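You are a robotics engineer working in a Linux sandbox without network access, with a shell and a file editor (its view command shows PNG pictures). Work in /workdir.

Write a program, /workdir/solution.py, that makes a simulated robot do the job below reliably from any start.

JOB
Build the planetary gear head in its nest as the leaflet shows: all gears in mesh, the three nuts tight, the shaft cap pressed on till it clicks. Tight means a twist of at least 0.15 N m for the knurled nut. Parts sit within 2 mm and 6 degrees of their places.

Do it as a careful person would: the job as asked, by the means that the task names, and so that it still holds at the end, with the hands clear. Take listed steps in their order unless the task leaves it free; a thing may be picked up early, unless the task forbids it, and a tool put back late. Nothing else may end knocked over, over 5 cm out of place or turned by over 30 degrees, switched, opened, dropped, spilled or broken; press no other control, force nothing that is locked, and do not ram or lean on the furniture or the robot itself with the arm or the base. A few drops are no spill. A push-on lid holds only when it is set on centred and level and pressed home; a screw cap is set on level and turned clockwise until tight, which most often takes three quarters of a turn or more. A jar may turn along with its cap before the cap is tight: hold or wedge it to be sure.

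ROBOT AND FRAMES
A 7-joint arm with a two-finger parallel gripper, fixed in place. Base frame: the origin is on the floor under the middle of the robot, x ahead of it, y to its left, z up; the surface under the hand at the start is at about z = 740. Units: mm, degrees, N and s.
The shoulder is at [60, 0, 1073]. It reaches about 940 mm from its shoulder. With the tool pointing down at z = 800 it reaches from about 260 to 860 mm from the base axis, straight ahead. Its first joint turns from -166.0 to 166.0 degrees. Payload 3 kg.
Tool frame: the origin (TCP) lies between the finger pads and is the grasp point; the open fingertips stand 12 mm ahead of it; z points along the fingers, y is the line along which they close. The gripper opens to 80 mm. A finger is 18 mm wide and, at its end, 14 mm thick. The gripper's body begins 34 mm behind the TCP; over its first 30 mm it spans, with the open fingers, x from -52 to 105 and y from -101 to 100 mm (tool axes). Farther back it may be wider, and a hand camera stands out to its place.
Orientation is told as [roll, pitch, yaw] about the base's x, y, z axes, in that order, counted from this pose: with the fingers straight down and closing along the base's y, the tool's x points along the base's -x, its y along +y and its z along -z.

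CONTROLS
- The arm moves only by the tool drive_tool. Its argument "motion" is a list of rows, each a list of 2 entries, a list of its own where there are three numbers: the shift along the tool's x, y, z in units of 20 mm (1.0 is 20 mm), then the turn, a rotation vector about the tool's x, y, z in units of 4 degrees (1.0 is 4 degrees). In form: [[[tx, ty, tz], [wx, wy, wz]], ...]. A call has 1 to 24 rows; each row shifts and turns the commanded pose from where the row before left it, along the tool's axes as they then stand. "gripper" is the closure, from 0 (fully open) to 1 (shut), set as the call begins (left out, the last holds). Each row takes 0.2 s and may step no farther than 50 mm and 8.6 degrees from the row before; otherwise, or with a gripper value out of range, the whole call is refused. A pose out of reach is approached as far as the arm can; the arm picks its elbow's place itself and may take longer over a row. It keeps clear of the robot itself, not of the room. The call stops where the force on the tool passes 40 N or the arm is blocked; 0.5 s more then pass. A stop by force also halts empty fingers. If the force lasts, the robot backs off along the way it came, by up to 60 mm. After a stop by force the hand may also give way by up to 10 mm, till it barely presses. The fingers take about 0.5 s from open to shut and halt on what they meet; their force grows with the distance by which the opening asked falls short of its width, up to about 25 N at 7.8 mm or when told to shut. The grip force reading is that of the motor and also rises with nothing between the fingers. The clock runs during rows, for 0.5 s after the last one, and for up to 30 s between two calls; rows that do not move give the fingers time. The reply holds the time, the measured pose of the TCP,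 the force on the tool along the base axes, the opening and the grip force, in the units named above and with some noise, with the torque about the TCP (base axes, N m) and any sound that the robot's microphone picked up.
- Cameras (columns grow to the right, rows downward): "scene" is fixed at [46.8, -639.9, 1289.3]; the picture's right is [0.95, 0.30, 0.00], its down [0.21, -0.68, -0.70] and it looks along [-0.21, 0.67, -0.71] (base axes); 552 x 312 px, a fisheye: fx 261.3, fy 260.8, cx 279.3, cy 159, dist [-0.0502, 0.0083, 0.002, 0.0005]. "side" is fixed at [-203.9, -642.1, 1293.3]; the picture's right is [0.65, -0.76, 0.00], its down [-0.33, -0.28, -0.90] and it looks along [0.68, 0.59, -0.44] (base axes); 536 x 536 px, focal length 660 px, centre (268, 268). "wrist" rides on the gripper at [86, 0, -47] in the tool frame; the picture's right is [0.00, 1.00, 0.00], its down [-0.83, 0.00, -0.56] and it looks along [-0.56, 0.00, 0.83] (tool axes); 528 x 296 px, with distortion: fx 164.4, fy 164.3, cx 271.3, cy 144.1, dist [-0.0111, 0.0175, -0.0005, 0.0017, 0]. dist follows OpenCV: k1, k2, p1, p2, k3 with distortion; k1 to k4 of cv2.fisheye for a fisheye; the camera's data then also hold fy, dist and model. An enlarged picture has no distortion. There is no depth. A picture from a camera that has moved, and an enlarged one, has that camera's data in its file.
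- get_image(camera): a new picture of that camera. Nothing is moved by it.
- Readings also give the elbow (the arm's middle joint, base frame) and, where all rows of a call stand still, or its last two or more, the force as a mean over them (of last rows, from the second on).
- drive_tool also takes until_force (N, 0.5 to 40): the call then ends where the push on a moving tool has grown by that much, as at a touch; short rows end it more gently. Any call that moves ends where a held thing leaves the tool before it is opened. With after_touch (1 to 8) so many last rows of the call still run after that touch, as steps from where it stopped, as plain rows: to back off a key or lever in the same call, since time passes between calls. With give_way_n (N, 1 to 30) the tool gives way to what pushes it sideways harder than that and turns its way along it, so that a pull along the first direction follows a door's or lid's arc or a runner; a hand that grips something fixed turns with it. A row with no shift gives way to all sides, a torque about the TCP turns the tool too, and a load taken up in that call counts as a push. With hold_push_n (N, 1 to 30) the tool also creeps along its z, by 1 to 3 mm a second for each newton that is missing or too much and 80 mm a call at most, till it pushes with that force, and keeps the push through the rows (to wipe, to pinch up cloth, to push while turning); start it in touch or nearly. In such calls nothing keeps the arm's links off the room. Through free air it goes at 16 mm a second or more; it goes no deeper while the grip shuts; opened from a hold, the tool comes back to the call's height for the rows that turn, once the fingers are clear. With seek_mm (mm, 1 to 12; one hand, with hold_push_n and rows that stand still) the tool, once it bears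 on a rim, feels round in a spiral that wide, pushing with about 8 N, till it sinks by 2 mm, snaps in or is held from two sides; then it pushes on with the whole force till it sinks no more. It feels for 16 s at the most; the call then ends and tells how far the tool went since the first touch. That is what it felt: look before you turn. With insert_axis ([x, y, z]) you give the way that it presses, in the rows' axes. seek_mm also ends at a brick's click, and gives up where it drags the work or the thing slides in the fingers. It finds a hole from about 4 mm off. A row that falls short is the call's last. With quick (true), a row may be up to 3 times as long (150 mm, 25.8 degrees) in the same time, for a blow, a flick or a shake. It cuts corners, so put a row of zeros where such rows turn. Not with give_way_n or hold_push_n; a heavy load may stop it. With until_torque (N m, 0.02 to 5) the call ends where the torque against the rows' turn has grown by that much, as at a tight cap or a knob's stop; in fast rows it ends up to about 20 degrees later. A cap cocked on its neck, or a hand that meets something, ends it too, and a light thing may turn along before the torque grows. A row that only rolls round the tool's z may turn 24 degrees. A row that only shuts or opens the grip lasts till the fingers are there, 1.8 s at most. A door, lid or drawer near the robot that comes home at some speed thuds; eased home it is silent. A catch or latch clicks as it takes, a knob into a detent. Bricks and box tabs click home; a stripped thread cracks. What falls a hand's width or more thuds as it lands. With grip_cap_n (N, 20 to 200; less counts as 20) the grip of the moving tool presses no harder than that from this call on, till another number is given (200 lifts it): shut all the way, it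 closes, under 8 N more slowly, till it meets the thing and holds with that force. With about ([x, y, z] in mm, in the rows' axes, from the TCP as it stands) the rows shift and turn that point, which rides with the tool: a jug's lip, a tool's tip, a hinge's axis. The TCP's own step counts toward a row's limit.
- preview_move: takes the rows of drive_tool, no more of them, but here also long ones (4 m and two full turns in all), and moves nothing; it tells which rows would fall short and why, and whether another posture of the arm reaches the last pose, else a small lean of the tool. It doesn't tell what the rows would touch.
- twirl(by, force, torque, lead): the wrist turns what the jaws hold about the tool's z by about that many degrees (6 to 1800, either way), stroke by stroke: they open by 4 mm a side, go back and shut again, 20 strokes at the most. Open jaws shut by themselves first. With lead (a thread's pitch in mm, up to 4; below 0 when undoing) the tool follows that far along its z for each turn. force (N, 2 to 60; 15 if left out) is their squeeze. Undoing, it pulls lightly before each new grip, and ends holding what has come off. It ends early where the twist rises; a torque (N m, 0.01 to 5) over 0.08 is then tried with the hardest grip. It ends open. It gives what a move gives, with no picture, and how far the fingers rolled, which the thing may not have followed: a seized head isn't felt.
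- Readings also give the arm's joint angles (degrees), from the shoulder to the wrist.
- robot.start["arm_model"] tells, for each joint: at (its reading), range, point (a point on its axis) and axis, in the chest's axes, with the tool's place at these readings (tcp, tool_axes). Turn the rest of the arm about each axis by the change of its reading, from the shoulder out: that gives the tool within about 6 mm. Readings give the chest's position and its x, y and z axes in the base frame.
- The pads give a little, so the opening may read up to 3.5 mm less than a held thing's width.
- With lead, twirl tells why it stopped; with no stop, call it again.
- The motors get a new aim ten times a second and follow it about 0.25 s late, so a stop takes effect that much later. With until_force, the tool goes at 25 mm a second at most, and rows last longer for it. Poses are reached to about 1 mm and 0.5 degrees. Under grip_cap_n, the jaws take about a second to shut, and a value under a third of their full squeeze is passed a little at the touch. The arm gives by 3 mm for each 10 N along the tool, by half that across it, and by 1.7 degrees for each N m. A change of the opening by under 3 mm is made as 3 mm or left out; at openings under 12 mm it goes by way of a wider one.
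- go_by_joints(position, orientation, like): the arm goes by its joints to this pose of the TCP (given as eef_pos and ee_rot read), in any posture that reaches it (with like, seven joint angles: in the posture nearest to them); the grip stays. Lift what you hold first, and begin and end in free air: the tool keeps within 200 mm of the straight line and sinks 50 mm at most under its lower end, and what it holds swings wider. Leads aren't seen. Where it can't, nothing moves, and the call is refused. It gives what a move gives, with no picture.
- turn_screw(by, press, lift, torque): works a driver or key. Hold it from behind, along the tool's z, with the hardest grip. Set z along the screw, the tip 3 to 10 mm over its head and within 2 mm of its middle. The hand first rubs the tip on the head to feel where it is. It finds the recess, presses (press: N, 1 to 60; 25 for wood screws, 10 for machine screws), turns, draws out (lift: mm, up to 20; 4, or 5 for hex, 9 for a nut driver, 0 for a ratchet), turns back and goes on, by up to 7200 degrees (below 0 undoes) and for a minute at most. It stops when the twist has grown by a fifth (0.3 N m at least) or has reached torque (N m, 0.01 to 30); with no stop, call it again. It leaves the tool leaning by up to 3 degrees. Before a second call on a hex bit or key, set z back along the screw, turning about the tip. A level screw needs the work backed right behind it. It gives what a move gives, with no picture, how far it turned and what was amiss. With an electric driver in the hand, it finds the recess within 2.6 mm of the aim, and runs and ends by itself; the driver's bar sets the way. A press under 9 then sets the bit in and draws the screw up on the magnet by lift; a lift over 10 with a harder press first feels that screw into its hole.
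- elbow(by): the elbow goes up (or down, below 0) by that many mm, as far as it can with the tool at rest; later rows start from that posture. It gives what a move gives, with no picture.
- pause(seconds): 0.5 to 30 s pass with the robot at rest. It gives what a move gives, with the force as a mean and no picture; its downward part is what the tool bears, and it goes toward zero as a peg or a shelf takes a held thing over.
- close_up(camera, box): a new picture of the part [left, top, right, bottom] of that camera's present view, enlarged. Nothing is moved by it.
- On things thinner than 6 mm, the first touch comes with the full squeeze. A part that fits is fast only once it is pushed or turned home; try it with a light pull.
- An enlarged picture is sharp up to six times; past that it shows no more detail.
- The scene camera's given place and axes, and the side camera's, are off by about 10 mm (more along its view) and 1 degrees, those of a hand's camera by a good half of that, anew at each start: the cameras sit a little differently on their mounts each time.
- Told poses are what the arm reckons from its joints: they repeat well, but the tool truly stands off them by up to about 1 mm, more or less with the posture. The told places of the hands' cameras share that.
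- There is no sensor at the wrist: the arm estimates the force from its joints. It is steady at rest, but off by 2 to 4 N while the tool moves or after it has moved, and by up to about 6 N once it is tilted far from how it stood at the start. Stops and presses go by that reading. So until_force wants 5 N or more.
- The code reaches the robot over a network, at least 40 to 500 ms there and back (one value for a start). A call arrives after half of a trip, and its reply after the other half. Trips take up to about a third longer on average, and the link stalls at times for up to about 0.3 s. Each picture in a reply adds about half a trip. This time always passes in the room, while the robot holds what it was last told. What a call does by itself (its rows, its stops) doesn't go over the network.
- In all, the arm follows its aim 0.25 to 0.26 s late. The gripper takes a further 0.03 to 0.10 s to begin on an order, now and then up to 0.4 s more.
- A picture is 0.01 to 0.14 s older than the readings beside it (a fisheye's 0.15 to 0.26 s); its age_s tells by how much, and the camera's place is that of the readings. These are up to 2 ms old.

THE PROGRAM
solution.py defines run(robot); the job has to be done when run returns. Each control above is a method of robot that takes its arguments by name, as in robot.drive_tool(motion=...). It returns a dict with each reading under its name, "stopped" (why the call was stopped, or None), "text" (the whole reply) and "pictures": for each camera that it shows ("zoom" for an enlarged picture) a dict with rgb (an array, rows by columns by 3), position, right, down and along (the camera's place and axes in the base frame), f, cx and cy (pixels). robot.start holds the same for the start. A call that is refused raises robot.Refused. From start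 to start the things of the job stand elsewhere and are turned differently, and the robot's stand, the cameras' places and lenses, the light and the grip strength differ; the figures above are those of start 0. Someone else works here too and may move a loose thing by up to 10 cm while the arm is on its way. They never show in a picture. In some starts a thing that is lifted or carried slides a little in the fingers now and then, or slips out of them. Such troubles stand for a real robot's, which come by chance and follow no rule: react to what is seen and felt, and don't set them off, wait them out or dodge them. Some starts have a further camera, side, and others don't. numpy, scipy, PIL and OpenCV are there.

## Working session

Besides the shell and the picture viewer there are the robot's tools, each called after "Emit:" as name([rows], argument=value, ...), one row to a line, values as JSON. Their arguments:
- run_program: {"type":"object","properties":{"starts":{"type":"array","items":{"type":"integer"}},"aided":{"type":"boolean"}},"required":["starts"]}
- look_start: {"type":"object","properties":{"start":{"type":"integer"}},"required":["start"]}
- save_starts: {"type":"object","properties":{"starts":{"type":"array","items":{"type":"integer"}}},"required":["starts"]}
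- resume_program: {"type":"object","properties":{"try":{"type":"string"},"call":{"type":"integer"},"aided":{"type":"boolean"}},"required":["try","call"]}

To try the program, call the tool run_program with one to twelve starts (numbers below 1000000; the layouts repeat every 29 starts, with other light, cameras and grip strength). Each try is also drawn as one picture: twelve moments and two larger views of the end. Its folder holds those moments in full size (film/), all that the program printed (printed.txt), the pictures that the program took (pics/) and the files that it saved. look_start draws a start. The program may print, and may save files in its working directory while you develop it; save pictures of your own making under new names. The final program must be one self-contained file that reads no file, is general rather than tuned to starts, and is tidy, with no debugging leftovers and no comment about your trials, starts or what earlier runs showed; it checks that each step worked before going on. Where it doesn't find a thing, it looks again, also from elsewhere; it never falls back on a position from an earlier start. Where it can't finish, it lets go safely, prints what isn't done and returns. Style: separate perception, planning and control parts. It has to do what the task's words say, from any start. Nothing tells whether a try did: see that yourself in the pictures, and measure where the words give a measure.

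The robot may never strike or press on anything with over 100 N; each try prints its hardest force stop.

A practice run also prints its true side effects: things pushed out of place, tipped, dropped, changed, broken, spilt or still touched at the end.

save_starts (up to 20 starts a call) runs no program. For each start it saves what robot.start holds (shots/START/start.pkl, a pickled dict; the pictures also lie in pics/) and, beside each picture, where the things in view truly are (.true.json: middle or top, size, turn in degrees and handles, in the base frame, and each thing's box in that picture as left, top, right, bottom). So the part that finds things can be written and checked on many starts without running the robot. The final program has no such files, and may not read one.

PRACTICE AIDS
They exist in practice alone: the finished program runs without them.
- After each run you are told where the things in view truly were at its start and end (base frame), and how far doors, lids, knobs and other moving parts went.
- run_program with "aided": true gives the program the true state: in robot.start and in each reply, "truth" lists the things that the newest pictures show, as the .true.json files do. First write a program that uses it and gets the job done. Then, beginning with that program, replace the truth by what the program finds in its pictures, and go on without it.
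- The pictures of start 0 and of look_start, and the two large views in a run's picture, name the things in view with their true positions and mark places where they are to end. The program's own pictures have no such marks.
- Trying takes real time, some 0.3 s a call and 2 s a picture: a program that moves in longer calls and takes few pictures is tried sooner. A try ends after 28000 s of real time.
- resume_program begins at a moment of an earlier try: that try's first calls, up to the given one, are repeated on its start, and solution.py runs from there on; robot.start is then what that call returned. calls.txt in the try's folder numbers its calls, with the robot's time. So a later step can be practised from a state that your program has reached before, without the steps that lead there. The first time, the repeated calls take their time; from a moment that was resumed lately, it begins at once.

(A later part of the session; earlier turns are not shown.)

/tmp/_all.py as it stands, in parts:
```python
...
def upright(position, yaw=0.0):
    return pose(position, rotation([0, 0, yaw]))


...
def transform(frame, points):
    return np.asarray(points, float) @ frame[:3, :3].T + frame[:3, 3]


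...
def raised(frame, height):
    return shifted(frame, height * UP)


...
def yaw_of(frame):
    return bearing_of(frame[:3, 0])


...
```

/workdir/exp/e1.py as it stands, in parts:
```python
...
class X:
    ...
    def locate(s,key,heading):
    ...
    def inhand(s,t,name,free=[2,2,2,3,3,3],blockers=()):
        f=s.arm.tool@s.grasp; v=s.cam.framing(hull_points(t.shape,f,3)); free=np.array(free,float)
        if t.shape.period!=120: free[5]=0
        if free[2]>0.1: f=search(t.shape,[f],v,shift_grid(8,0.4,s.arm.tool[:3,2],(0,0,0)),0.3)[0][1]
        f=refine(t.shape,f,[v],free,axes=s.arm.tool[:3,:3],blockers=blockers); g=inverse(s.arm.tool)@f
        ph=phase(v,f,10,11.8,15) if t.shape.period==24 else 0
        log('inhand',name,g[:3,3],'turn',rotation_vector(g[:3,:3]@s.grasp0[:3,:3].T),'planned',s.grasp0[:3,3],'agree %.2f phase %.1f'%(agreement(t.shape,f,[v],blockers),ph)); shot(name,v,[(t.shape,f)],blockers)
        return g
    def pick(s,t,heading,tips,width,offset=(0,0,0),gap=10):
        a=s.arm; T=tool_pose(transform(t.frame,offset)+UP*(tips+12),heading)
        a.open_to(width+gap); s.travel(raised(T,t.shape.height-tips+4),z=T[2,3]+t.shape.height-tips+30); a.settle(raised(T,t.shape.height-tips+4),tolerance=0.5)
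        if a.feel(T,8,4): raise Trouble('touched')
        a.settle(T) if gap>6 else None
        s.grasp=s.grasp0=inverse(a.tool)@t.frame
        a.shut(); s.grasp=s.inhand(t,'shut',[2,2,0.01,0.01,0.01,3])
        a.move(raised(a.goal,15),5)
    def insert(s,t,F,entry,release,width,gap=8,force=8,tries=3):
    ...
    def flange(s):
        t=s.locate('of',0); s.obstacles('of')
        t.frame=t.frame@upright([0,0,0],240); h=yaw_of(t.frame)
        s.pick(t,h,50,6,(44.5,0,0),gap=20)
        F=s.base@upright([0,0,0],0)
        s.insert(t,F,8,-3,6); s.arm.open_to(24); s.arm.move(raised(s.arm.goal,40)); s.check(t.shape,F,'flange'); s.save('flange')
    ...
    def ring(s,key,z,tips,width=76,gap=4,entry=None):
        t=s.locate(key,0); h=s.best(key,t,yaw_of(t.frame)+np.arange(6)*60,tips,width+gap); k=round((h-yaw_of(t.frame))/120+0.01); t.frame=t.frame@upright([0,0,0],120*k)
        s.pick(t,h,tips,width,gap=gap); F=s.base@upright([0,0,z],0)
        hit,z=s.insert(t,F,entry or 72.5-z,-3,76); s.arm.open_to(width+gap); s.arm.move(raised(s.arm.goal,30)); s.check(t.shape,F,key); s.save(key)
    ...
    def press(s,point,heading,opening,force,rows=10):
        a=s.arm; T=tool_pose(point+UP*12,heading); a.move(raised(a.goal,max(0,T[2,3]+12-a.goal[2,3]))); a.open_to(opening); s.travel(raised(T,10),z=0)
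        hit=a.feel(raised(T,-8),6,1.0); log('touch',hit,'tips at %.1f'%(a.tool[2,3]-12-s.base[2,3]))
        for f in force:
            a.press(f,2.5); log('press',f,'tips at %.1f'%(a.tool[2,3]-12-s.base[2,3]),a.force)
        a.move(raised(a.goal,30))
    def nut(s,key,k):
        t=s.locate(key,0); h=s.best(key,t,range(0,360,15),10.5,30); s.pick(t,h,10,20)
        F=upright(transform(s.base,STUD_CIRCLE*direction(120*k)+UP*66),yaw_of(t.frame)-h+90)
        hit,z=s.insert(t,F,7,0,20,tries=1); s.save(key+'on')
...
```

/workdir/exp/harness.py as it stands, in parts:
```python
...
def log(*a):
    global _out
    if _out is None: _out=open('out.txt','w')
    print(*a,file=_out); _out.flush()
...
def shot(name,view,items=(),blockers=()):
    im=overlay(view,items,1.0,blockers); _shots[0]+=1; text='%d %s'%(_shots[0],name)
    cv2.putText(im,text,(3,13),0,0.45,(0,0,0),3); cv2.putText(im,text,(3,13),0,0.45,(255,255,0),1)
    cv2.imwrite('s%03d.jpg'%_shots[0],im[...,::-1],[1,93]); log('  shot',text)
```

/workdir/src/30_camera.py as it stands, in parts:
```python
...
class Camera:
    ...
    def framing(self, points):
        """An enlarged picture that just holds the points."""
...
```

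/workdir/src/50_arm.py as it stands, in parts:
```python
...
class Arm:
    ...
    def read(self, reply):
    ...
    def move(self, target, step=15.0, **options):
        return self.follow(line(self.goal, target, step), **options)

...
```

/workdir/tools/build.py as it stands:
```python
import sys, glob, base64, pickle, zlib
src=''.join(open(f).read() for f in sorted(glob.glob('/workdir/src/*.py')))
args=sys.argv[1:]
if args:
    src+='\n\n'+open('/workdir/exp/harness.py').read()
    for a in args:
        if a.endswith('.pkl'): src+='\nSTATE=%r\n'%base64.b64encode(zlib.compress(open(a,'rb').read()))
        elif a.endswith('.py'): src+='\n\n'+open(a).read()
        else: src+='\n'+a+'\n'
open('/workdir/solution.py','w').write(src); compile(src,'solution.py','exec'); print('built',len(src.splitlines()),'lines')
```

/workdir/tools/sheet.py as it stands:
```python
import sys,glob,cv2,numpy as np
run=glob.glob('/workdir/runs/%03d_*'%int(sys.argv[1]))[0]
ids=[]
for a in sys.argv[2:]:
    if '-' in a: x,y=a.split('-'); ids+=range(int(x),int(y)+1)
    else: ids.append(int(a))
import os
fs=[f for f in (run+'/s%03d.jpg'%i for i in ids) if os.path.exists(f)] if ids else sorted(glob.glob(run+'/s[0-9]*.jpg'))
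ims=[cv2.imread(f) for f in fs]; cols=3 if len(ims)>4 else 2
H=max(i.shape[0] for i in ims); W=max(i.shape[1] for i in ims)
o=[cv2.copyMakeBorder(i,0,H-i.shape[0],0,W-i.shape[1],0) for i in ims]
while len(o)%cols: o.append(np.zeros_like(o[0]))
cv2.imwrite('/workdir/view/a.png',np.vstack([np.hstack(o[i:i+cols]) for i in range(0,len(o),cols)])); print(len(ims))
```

```bash
cd /workdir; grep  'insert hit\|^check\|hover\|press\|touch\|saved\|Trace\|Error\|heard' runs/017_start0/out.txt | grep -v 'shot\|pins' | cut -c1-120; tail -8 runs/017_start0/out.txt | cut -c1-700
```

```text
inhand hover [44.39 -0.38 61.45] turn [ 0.02 -0.11  0.16] planned [45.1  -0.15 61.88] agree 0.68 phase 0.0
insert hit True [0.70 -0.26 0.55] yaw 0.1 tilt 0.2
check flange [0.73 0.00 0.14] yaw 0.0 tilt 0.3 agree 0.71
== saved flange call 29
inhand hover [-0.   -0.34 14.56] turn [-0.07  0.31 -0.  ] planned [ 0.23 -0.06 14.63] agree 0.71 phase 0.0
insert hit False [0.01 0.02 5.54] yaw 0.2 tilt 0.2
touch True tips at 27.2
press 15 tips at 24.3 [-1.62 -2.12 13.33]
press 28 tips at 21.9 [-5.09 -1.44 26.25]
check bearing [0.07 0.11 11.99] yaw -30.1 tilt 0.4 agree 0.71
== saved b1 call 64
inhand hover [ 0.68 -0.45 54.21] turn [-0.07 -0.26 -0.02] planned [-0.32 -0.09 54.6 ] agree 0.61 phase 0.0
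insert hit False [0.71 -0.31 0.50] yaw -0.1 tilt 0.2
check oc [-0.35 -0.66 -24.21] yaw -103.0 tilt 0.4 agree 0.55
== saved oc call 86
inhand hover [-1.06 -0.71 30.92] turn [0.03 0.16 0.08] planned [-0.32 -0.05 30.81] agree 0.65 phase 0.0
insert hit True [0.15 -0.38 -0.61] yaw -0.3 tilt 0.1
check tall [0.09 -0.04 7.05] yaw -0.3 tilt 0.1 agree 0.62
== saved tall call 105
inhand hover [ 1.2  -0.56 16.31] turn [0.01 0.2  0.  ] planned [-0.12 -0.04 16.46] agree 0.88 phase -0.2
insert hit True [-0.16 -0.61 7.97] yaw -0.1 tilt 0.1
check s1 [-4.76 -19.70 27.09] yaw -6.4 tilt 0.1 agree 0.78
== saved s1 call 129
inhand hover [-0.39 -0.2  15.1 ] turn [ 0.02 -0.04 -0.  ] planned [ 0.3   0.15 15.64] agree 0.92 phase -0.6
insert hit False [-0.23 0.44 9.20] yaw -0.1 tilt 0.2
check s2 [19.45 5.82 30.47] yaw -76.8 tilt 0.2 agree 0.40
== saved s2 call 162
inhand hover [-0.83 -0.17 15.28] turn [ 0.03 -0.2  -0.  ] planned [ 0.08  0.07 15.74] agree 0.87 phase 0.6
insert hit True [-0.13 -0.18 8.91] yaw -0.2 tilt 0.1
insert hit True [-0.13 -0.18 8.91] yaw -0.2 tilt 0.1
check s3 [-14.66 13.96 26.56] yaw -125.9 tilt 0.3 agree 0.80
== saved s3 call 195
inhand hover [ 0.65 -0.79 23.59] turn [ 0.06 -0.62  0.39] planned [ 0.14 -0.22 24.02] agree 0.66 phase 0.0
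insert hit True [0.33 0.18 1.11] yaw -0.1 tilt 0.3
insert hit False [0.33 0.11 1.21] yaw -0.1 tilt 0.1
check sc [-0.13 0.14 28.46] yaw -51.8 tilt 0.3 agree 0.67
== saved sc call 217
inhand hover [-0.7  -0.47 17.03] turn [ 0.   -0.   -0.19] planned [-0.15 -0.61 17.47] agree 0.65 phase 0.0
insert hit True [-0.18 0.22 -0.63] yaw -0.1 tilt 0.1
check short [-0.26 0.30 38.08] yaw -0.1 tilt 0.1 agree 0.67
== saved short call 240
inhand hover [ 0.32 -0.49 16.58] turn [-0.02 -0.36  0.  ] planned [ 0.11  0.06 16.15] agree 0.78 phase 0.4
insert hit True [-0.27 -0.15 10.92] yaw -0.0 tilt 0.3
insert hit True [-0.32 -0.24 10.92] yaw -0.0 tilt 0.3
check n1 [12.45 -15.97 50.71] yaw 117.7 tilt 0.0 agree 0.12
== saved n1 call 270
inhand hover [-0.12 -0.48 16.36] turn [ 0.02 -0.18 -0.  ] planned [-0.14  0.23 15.95] agree 0.78 phase 0.0
insert hit True [0.88 -0.24 10.34] yaw -0.2 tilt 0.2
insert hit True [1.35 -0.59 9.74] yaw -0.2 tilt 0.2
check n2 [7.33 18.87 48.86] yaw 68.1 tilt 0.0 agree 0.14
== saved n2 call 298
Traceback (most recent call last):
  File "solution.py", line 808, in pick
    a.open_to(width+gap); s.travel(raised(T,t.shape.height-tips+4),z=T[2,3]+t.shape.height-tips+30); a.settle(raised(T,t.shape.height-tips+4),tolerance=0.5)
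                          ~~~~~~~~^^^^^^^^^^^^^^^^^^^^^^^^^^^^^^^^^^^^^^^^^^^^^^^^^^^^^^^^^^^^^^^^^
  File "solution.py", line 787, in travel
    if not a.follow(path): raise Trouble('travel stopped')
                           ^^^^^^^^^^^^^^^^^^^^^^^^^^^^^^^
<run_path>.Trouble: travel stopped
```

```bash
cd /workdir; sed -n '/saved short/,$p' runs/017_start0/out.txt | grep -v '^    \.' | cut -c1-170 | head -50; python3 tools/sheet.py 17 32 50-54 58-62
```

```text
== saved short call 240
located n1 [301.76 -257.24 740.05] yaw -7.2 tilt 0.0 score 0.31 agree 0.70
  shot 49 loc n1
check pins [0.01 0.36 28.05] yaw -52.1 tilt 0.2 agree 0.57
  shot 50 check pins
best (11.989360458553488, np.float64(358.7549516580704))
   #247 drive n1 gripp=0.575 t412 [471.5 99.0 872.2] [0.0 0.4 0.0] F[0 -2 -3] w33.8 g0 J7=22 
   #250 drive n3 until=8 t420 [301.4 -257.6 756.5] [0.0 0.1 -1.2] F[1 0 -1] w33.8 g0 J7=-6 
   #254 drive n1 gripp=1 t426 [301.9 -257.3 756.2] [0.0 0.1 -1.2] F[0 -1 1] w23.9 g25 J7=-6 
inhand shut [ 0.35 -0.47 16.15] turn [ 0. -0.  0.] planned [ 0.11  0.06 16.15] agree 0.80 phase 0.4
  shot 51 shut
planet heading off radial -4.253001020587362
inhand hover [ 0.32 -0.49 16.58] turn [-0.02 -0.36  0.  ] planned [ 0.11  0.06 16.15] agree 0.78 phase 0.4
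  shot 52 hover
   #262 drive n5 until=8 t440 [473.2 83.1 846.4] [0.3 0.5 123.6] F[1 -1 2] w23.9 g25 J7=-95 stopped in row 4: the force on the tool changed by as much as was asked; the c
insert hit True [-0.27 -0.15 10.92] yaw -0.0 tilt 0.3
   #264 drive n3 until=10 t442 [473.3 83.1 846.4] [0.3 0.5 123.6] F[0 -1 2] w23.9 g26 J7=-95 stopped in row 3: the force on the tool changed by as much as was asked; the 
insert hit True [-0.32 -0.24 10.92] yaw -0.0 tilt 0.3
inhand inserted [ 1.   -0.13 16.  ] turn [ 0.09 -0.19 -0.  ] planned [ 0.11  0.06 16.15] agree 0.80 phase 0.2
  shot 53 inserted
   #267 drive n1 gripp=0.6 t444 [473.4 83.1 846.5] [0.3 0.5 123.6] F[0 -1 1] w31.9 g0 J7=-95 
check n1 [12.45 -15.97 50.71] yaw 117.7 tilt 0.0 agree 0.12
  shot 54 check n1
== saved n1 call 270
located n2 [490.19 -405.73 740.05] yaw 4.8 tilt 0.0 score 0.35 agree 0.67
  shot 55 loc n2
check pins [-0.30 0.85 28.05] yaw -51.1 tilt 0.8 agree 0.37
  shot 56 check pins
best (11.941507817384075, np.float64(358.7514497486241))
   #276 drive n1 gripp=0.575 t461 [471.0 99.1 873.7] [0.0 0.1 -0.2] F[2 -1 0] w34.9 g0 J7=18 
   #279 drive n3 until=8 t468 [490.8 -405.9 756.3] [-0.1 0.2 -1.2] F[1 0 1] w34.9 g0 J7=-18 
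   #281 drive n1 gripp=1 t471 [490.0 -406.0 756.2] [0.0 -0.2 -1.2] F[2 0 -1] w23.9 g25 J7=-18 
inhand shut [-0.12 -0.43 15.95] turn [ 0. -0.  0.] planned [-0.14  0.23 15.95] agree 0.77 phase 0.9
  shot 57 shut
planet heading off radial -6.808485572814902
inhand hover [-0.12 -0.48 16.36] turn [ 0.02 -0.18 -0.  ] planned [-0.14  0.23 15.95] agree 0.78 phase 0.0
  shot 58 hover
   #290 drive n5 until=8 t487 [468.5 118.9 845.6] [-0.2 0.2 61.8] F[0 -2 0] w23.9 g25 J7=-68 stopped in row 5: the force on the tool changed by as much as was asked; the 
insert hit True [0.88 -0.24 10.34] yaw -0.2 tilt 0.2
   #292 drive n3 until=10 t489 [469.0 119.2 845.0] [-0.2 0.2 61.8] F[0 0 1] w23.9 g25 J7=-68 stopped in row 3: the force on the tool changed by as much as was asked; the 
insert hit True [1.35 -0.59 9.74] yaw -0.2 tilt 0.2
inhand inserted [ 0.66 -0.48 15.98] turn [ 0.1  -0.33 -0.  ] planned [-0.14  0.23 15.95] agree 0.82 phase 0.4
  shot 59 inserted
   #295 drive n1 gripp=0.6 t492 [469.2 118.5 845.2] [-0.2 0.2 61.8] F[0 -1 -1] w31.9 g0 J7=-68 
check n2 [7.33 18.87 48.86] yaw 68.1 tilt 0.0 agree 0.14
  shot 60 check n2
== saved n2 call 298
located n3 [600.38 55.84 740.04] yaw -8.4 tilt 0.0 score 0.37 agree 0.79
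  shot 61 loc n3
check pins [-0.02 0.50 28.03] yaw -48.6 tilt 0.1 agree 0.44
11
```

View /workdir/view/a.png

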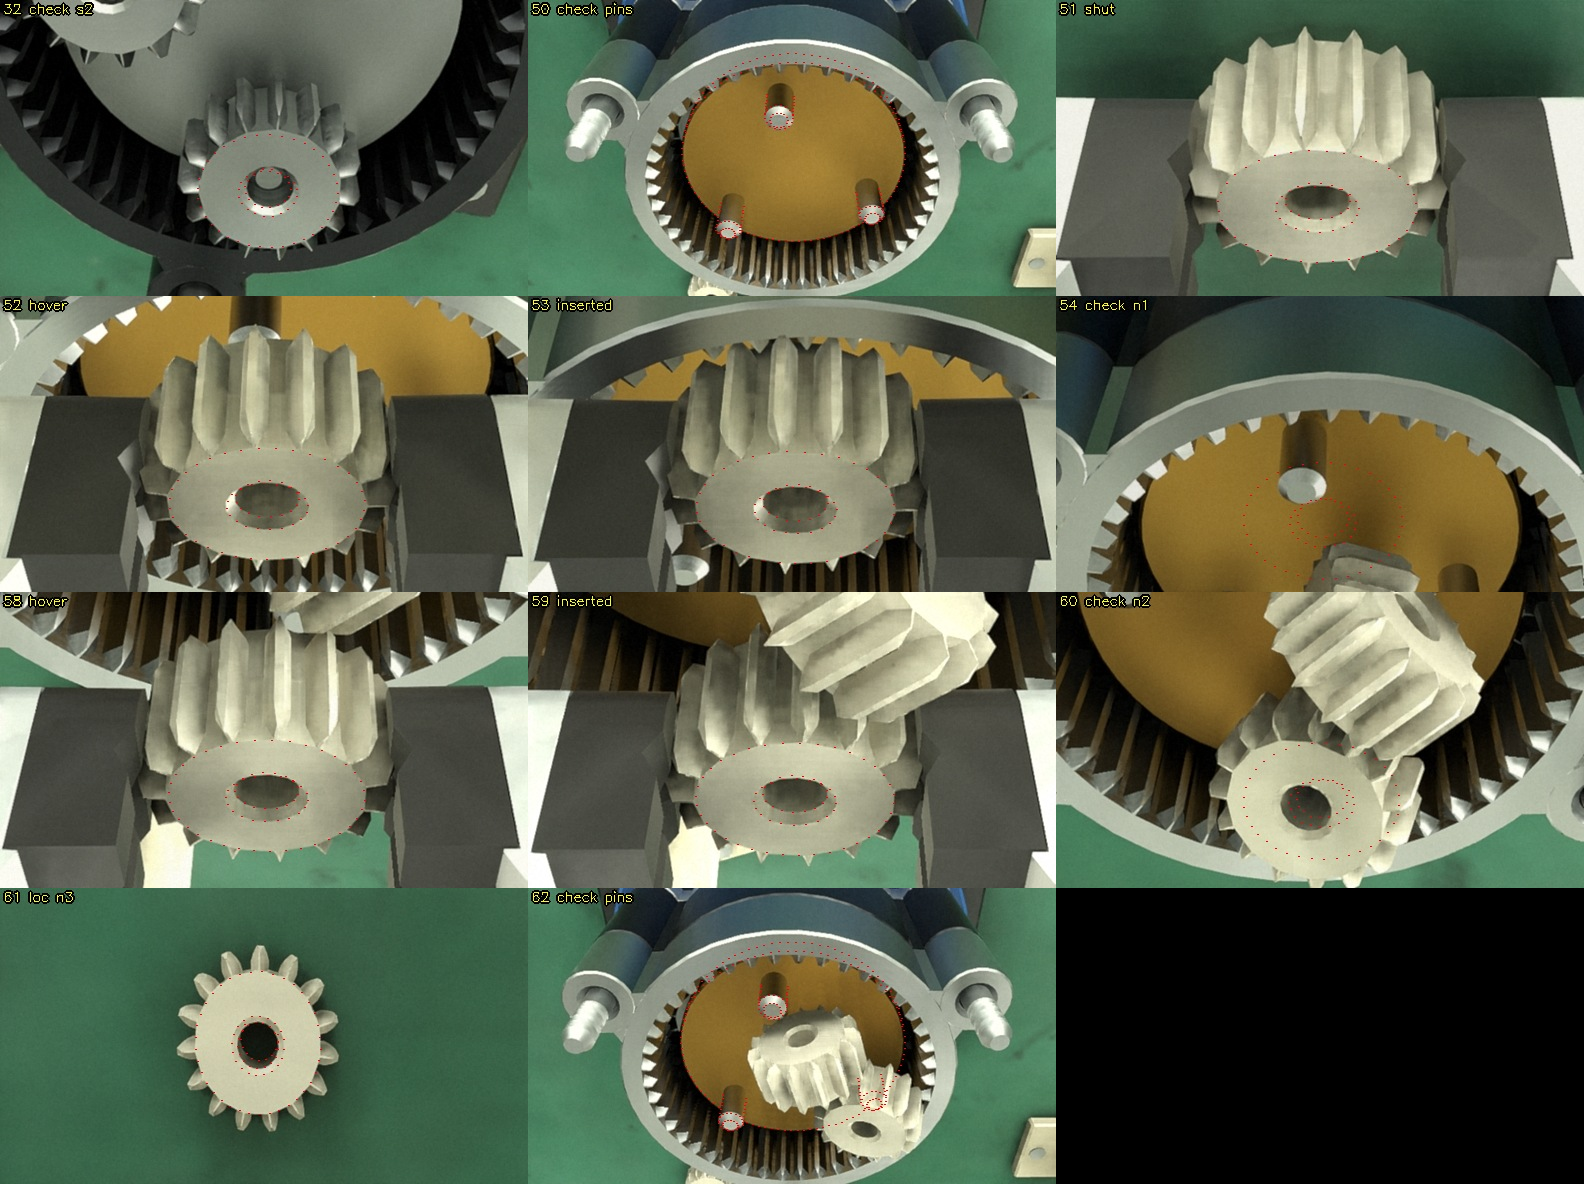

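```bash
cd /workdir; cat > exp/e3.py <<'EOF'
def STEPS(x):
    x.nut('nut3',0)
    for k in range(2):
        x.arm.read(x.robot.twirl(by=1800,lead=1.0,torque=0.25,force=20)); x.arm.goal=x.arm.tool; log(x.arm.text); shot('nut',x.cam.framing(transform(x.arm.tool,[[0,-25,30],[0,25,0]])))
EOF
sed -i 's/s.pick(t,h,10,20)/s.pick(t,h,9,20)/' exp/e1.py
python3 tools/build.py exp/e1.py exp/e3.py runs/012_start0/st_iff.pkl "CALL0=374"
```

```text
built 896 lines
```

Emit:
resume_program(try="012_start0", call=374)

```text
start 0: the program ran to its end; ended at 537 s after 2 calls; force stops 0; side effects: none; picture: runs/018_start0/film.png
truly, at the start (base frame, mm): output flange middle [599.0, 150.0, 776.0], turned -176.0 degrees; gear head bearing middle [608.0, 494.0, 745.0], turned -171.0 degrees; gear head bearing middle [346.0, 146.0, 745.0], turned -129.0 degrees; output carrier middle [467.0, -22.0, 772.0], turned -102.0 degrees; stage carrier middle [379.0, -74.0, 755.0], turned 158.0 degrees; tall ring gear middle [485.0, 233.0, 755.0], turned 85.0 degrees; short ring gear middle [583.0, -66.0, 749.0], turned 8.0 degrees; steel planet gear middle [382.0, 332.0, 746.0], turned 1.0 degrees; steel planet gear middle [553.0, 569.0, 746.0], turned 71.0 degrees; steel planet gear middle [659.0, 409.0, 746.0], turned -26.0 degrees; nylon planet gear middle [490.0, -404.0, 746.0], turned 29.0 degrees; nylon planet gear middle [600.0, 57.0, 746.0], turned -104.0 degrees; nylon planet gear middle [301.0, -256.0, 746.0], turned -103.0 degrees; input pinion middle [450.0, -201.0, 763.0], turned 115.0 degrees; input flange middle [592.0, -289.0, 749.0], turned -148.0 degrees; knurled nut middle [285.0, -182.0, 748.0], turned 165.0 degrees
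truly, at the end (base frame, mm): output flange middle [456.0, 106.0, 810.0], turned 120.0 degrees; gear head bearing middle [608.0, 494.0, 745.0], turned -171.0 degrees; gear head bearing middle [459.0, 99.0, 793.0], turned -160.0 degrees; output carrier middle [459.0, 99.0, 784.0], turned -148.0 degrees; stage carrier middle [379.0, -74.0, 755.0], turned 158.0 degrees; tall ring gear middle [155.0, 132.0, 90.0], turned -148.0 degrees; short ring gear middle [583.0, -66.0, 749.0], turned 8.0 degrees; steel planet gear middle [382.0, 332.0, 746.0], turned 1.0 degrees; steel planet gear middle [553.0, 569.0, 746.0], turned 71.0 degrees; steel planet gear middle [659.0, 409.0, 746.0], turned -26.0 degrees; nylon planet gear middle [490.0, -404.0, 746.0], turned 29.0 degrees; nylon planet gear middle [600.0, 57.0, 746.0], turned -104.0 degrees; nylon planet gear middle [301.0, -256.0, 746.0], turned -103.0 degrees; input pinion middle [450.0, -201.0, 763.0], turned 115.0 degrees; input flange middle [592.0, -289.0, 749.0], turned -148.0 degrees; knurled nut middle [285.0, -182.0, 748.0], turned 165.0 degrees
```

```bash
cd /workdir; cat runs/018*/out.txt | grep -v '^    \.\|^chest\|^elbow\|^joint' | cut -c1-400; python3 tools/sheet.py 18
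```

```text
Traceback (most recent call last):
  File "solution.py", line 885, in run
    try: STEPS(x)
         ~~~~~^^^
  File "solution.py", line 890, in STEPS
    x.nut('nut3',0)
    ~~~~~^^^^^^^^^^
  File "solution.py", line 876, in nut
    t=s.locate(key,0); h=s.best(key,t,range(0,360,15),10.5,30); s.pick(t,h,9,20)
  File "solution.py", line 791, in locate
    s.travel(tool_pose(f[:3,3]+direction(heading)*(86-back)+UP*(sh.height+75 if sh.height<60 else 140),heading))
    ~~~~~~~~^^^^^^^^^^^^^^^^^^^^^^^^^^^^^^^^^^^^^^^^^^^^^^^^^^^^^^^^^^^^^^^^^^^^^^^^^^^^^^^^^^^^^^^^^^^^^^^^^^^^
  File "solution.py", line 787, in travel
    if not a.follow(path): raise Trouble('travel stopped')
                           ^^^^^^^^^^^^^^^^^^^^^^^^^^^^^^^
<run_path>.Trouble: travel stopped
Traceback (most recent call last):
  File "/workdir/tools/sheet.py", line 10, in <module>
    H=max(i.shape[0] for i in ims); W=max(i.shape[1] for i in ims)
ValueError: max() iterable argument is empty
```

View /workdir/view/a.png

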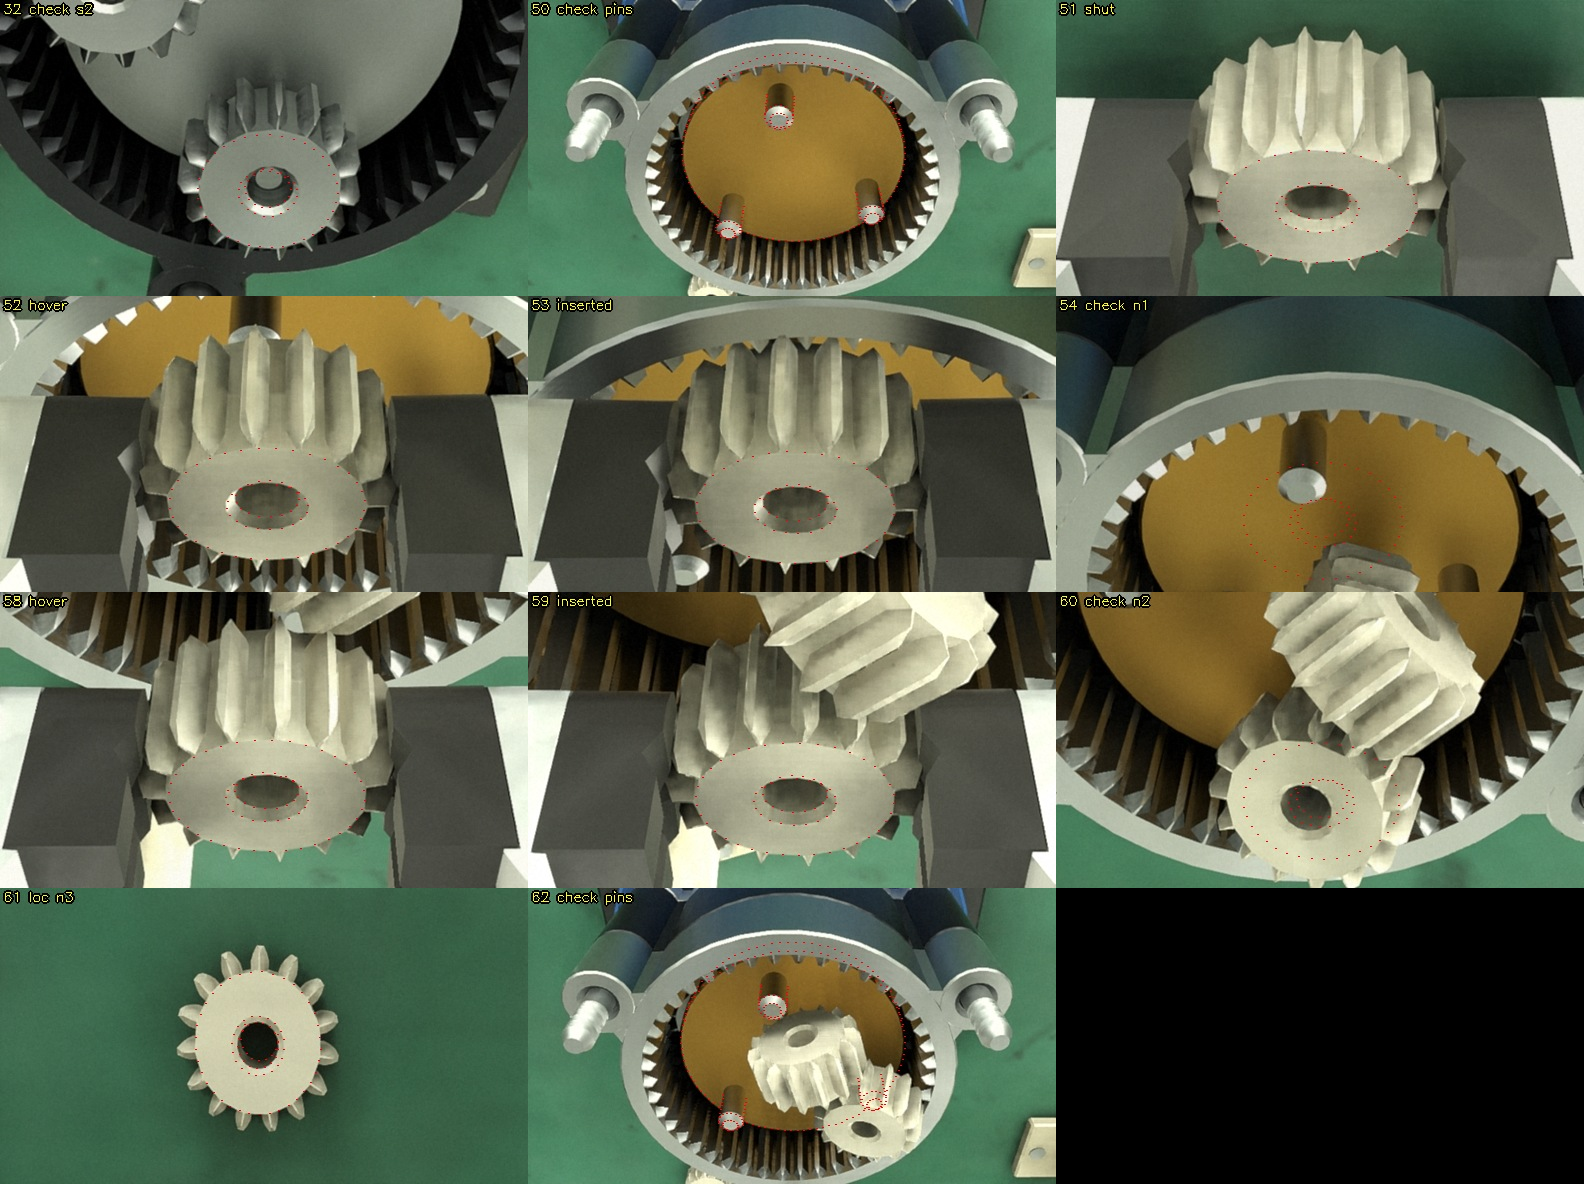

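```bash
cd /workdir; cat > exp/e3.py <<'EOF'
def STEPS(x):
    a=x.arm
    x.flange(); x.ring('tall',8,18); x.ring('short',39,6); x.ring('iff',58,9,40,10,34)
    x.nut('nut3',0)
    for k in range(2):
        x.arm.read(x.robot.twirl(by=1800,lead=1.0,torque=0.25,force=20)); x.arm.goal=x.arm.tool; log(x.arm.text); shot('nut',x.cam.framing(transform(x.arm.tool,[[0,-25,30],[0,25,0]])))
    a.move(raised(a.goal,30))
    p=x.locate('pin',0)
    t=x.locate('cap',0); h=90; x.pick(t,h,3,17)
    F=raised(p.frame,35)@upright([0,0,0],yaw_of(t.frame)-h+90)
    hit,z=x.insert(t,F,12.5,0,17,tries=1)
    for f in (8,12,16,20,25,30):
        a.press(f,1.5); log('press',f,a.tool[2,3],a.force); x.inhand(t,'cap%d'%f,[.3,1,.5,1,1,3])
EOF
python3 tools/build.py exp/e1.py exp/e3.py
```

```text
built 901 lines
```

Emit:
run_program(starts=[0])

```text
start 0: the program ran to its end; ended at 135 s after 81 calls; force stops 0; side effects: none; picture: runs/019_start0/film.png
truly, at the start (base frame, mm): output flange middle [599.0, 150.0, 776.0], turned -176.0 degrees; gear head bearing middle [608.0, 494.0, 745.0], turned -171.0 degrees; gear head bearing middle [346.0, 146.0, 745.0], turned -129.0 degrees; output carrier middle [467.0, -22.0, 772.0], turned -102.0 degrees; stage carrier middle [379.0, -74.0, 755.0], turned 158.0 degrees; tall ring gear middle [485.0, 233.0, 755.0], turned 85.0 degrees; short ring gear middle [583.0, -66.0, 749.0], turned 8.0 degrees; steel planet gear middle [382.0, 332.0, 746.0], turned 1.0 degrees; steel planet gear middle [553.0, 569.0, 746.0], turned 71.0 degrees; steel planet gear middle [659.0, 409.0, 746.0], turned -26.0 degrees; nylon planet gear middle [490.0, -404.0, 746.0], turned 29.0 degrees; nylon planet gear middle [600.0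, 57.0, 746.0], turned -104.0 degrees; nylon planet gear middle [301.0, -256.0, 746.0], turned -103.0 degrees; input pinion middle [450.0, -201.0, 763.0], turned 115.0 degrees; input flange middle [592.0, -289.0, 749.0], turned -148.0 degrees; knurled nut middle [285.0, -182.0, 748.0], turned 165.0 degrees
truly, at the end (base frame, mm): output flange middle [456.0, 106.0, 810.0], turned 120.0 degrees; gear head bearing middle [608.0, 494.0, 745.0], turned -171.0 degrees; gear head bearing middle [346.0, 146.0, 745.0], turned -129.0 degrees; output carrier middle [467.0, -22.0, 772.0], turned -102.0 degrees; stage carrier middle [379.0, -74.0, 755.0], turned 158.0 degrees; tall ring gear middle [467.0, 100.0, 797.0], turned 0.0 degrees; short ring gear middle [467.0, 100.0, 822.0], turned 0.0 degrees; steel planet gear middle [382.0, 332.0, 746.0], turned 1.0 degrees; steel planet gear middle [553.0, 569.0, 746.0], turned 71.0 degrees; steel planet gear middle [659.0, 409.0, 746.0], turned -26.0 degrees; nylon planet gear middle [490.0, -404.0, 746.0], turned 29.0 degrees; nylon planet gear middle [600.0, 57.0, 746.0], turned -104.0 degrees; nylon planet gear middle [301.0, -256.0, 746.0], turned -103.0 degrees; input pinion middle [450.0, -201.0, 763.0], turned 115.0 degrees; input flange middle [592.0, -286.0, 749.0], turned -142.0 degrees; knurled nut middle [285.0, -182.0, 748.0], turned 165.0 degrees
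```

```bash
cd /workdir; grep 'hover\|hit\|^check' runs/019*/out.txt | grep -v shot | head -16 | cut -c1-130;  sed -n '/saved iff/,$p' runs/019*/out.txt | grep -v '^    \.\|^chest\|^elbow\|^joint' | cut -c1-300; python3 tools/sheet.py 19 17-34
```

```text
inhand hover [44.33 -0.11 61.61] turn [ 0.13 -0.23  0.17] planned [44.91  0.48 61.99] agree 0.65 phase 0.0
insert hit True [0.57 0.40 0.41] yaw -0.0 tilt 0.3
check flange [0.62 0.03 0.33] yaw 0.2 tilt 0.2 agree 0.70
inhand hover [-0.31 -0.46 29.72] turn [0.03 0.   0.12] planned [ 0.35  0.11 29.92] agree 0.69 phase 0.0
insert hit True [0.19 -0.37 -0.22] yaw -0.2 tilt 0.1
check tall [0.21 -0.55 7.56] yaw -0.1 tilt 0.2 agree 0.58
inhand hover [-0.37 -0.55 20.58] turn [ 0.14 -0.12 -0.43] planned [-0.04 -0.08 18.25] agree 0.65 phase 0.0
insert hit True [-0.12 -0.09 -0.48] yaw 0.0 tilt 0.2
check short [0.11 0.16 38.77] yaw 0.3 tilt 0.1 agree 0.66
    hit,z=s.insert(t,F,entry or 72.5-z,-3,76); s.arm.open_to(width+gap); s.arm.move(raised(s.arm.goal,30)); s.check(t.shape,F,key)
    s.travel(raised(F,entry+8)@inverse(s.grasp)); g=s.inhand(t,'hover',[.3,1,.5,1,1,3])
1
```

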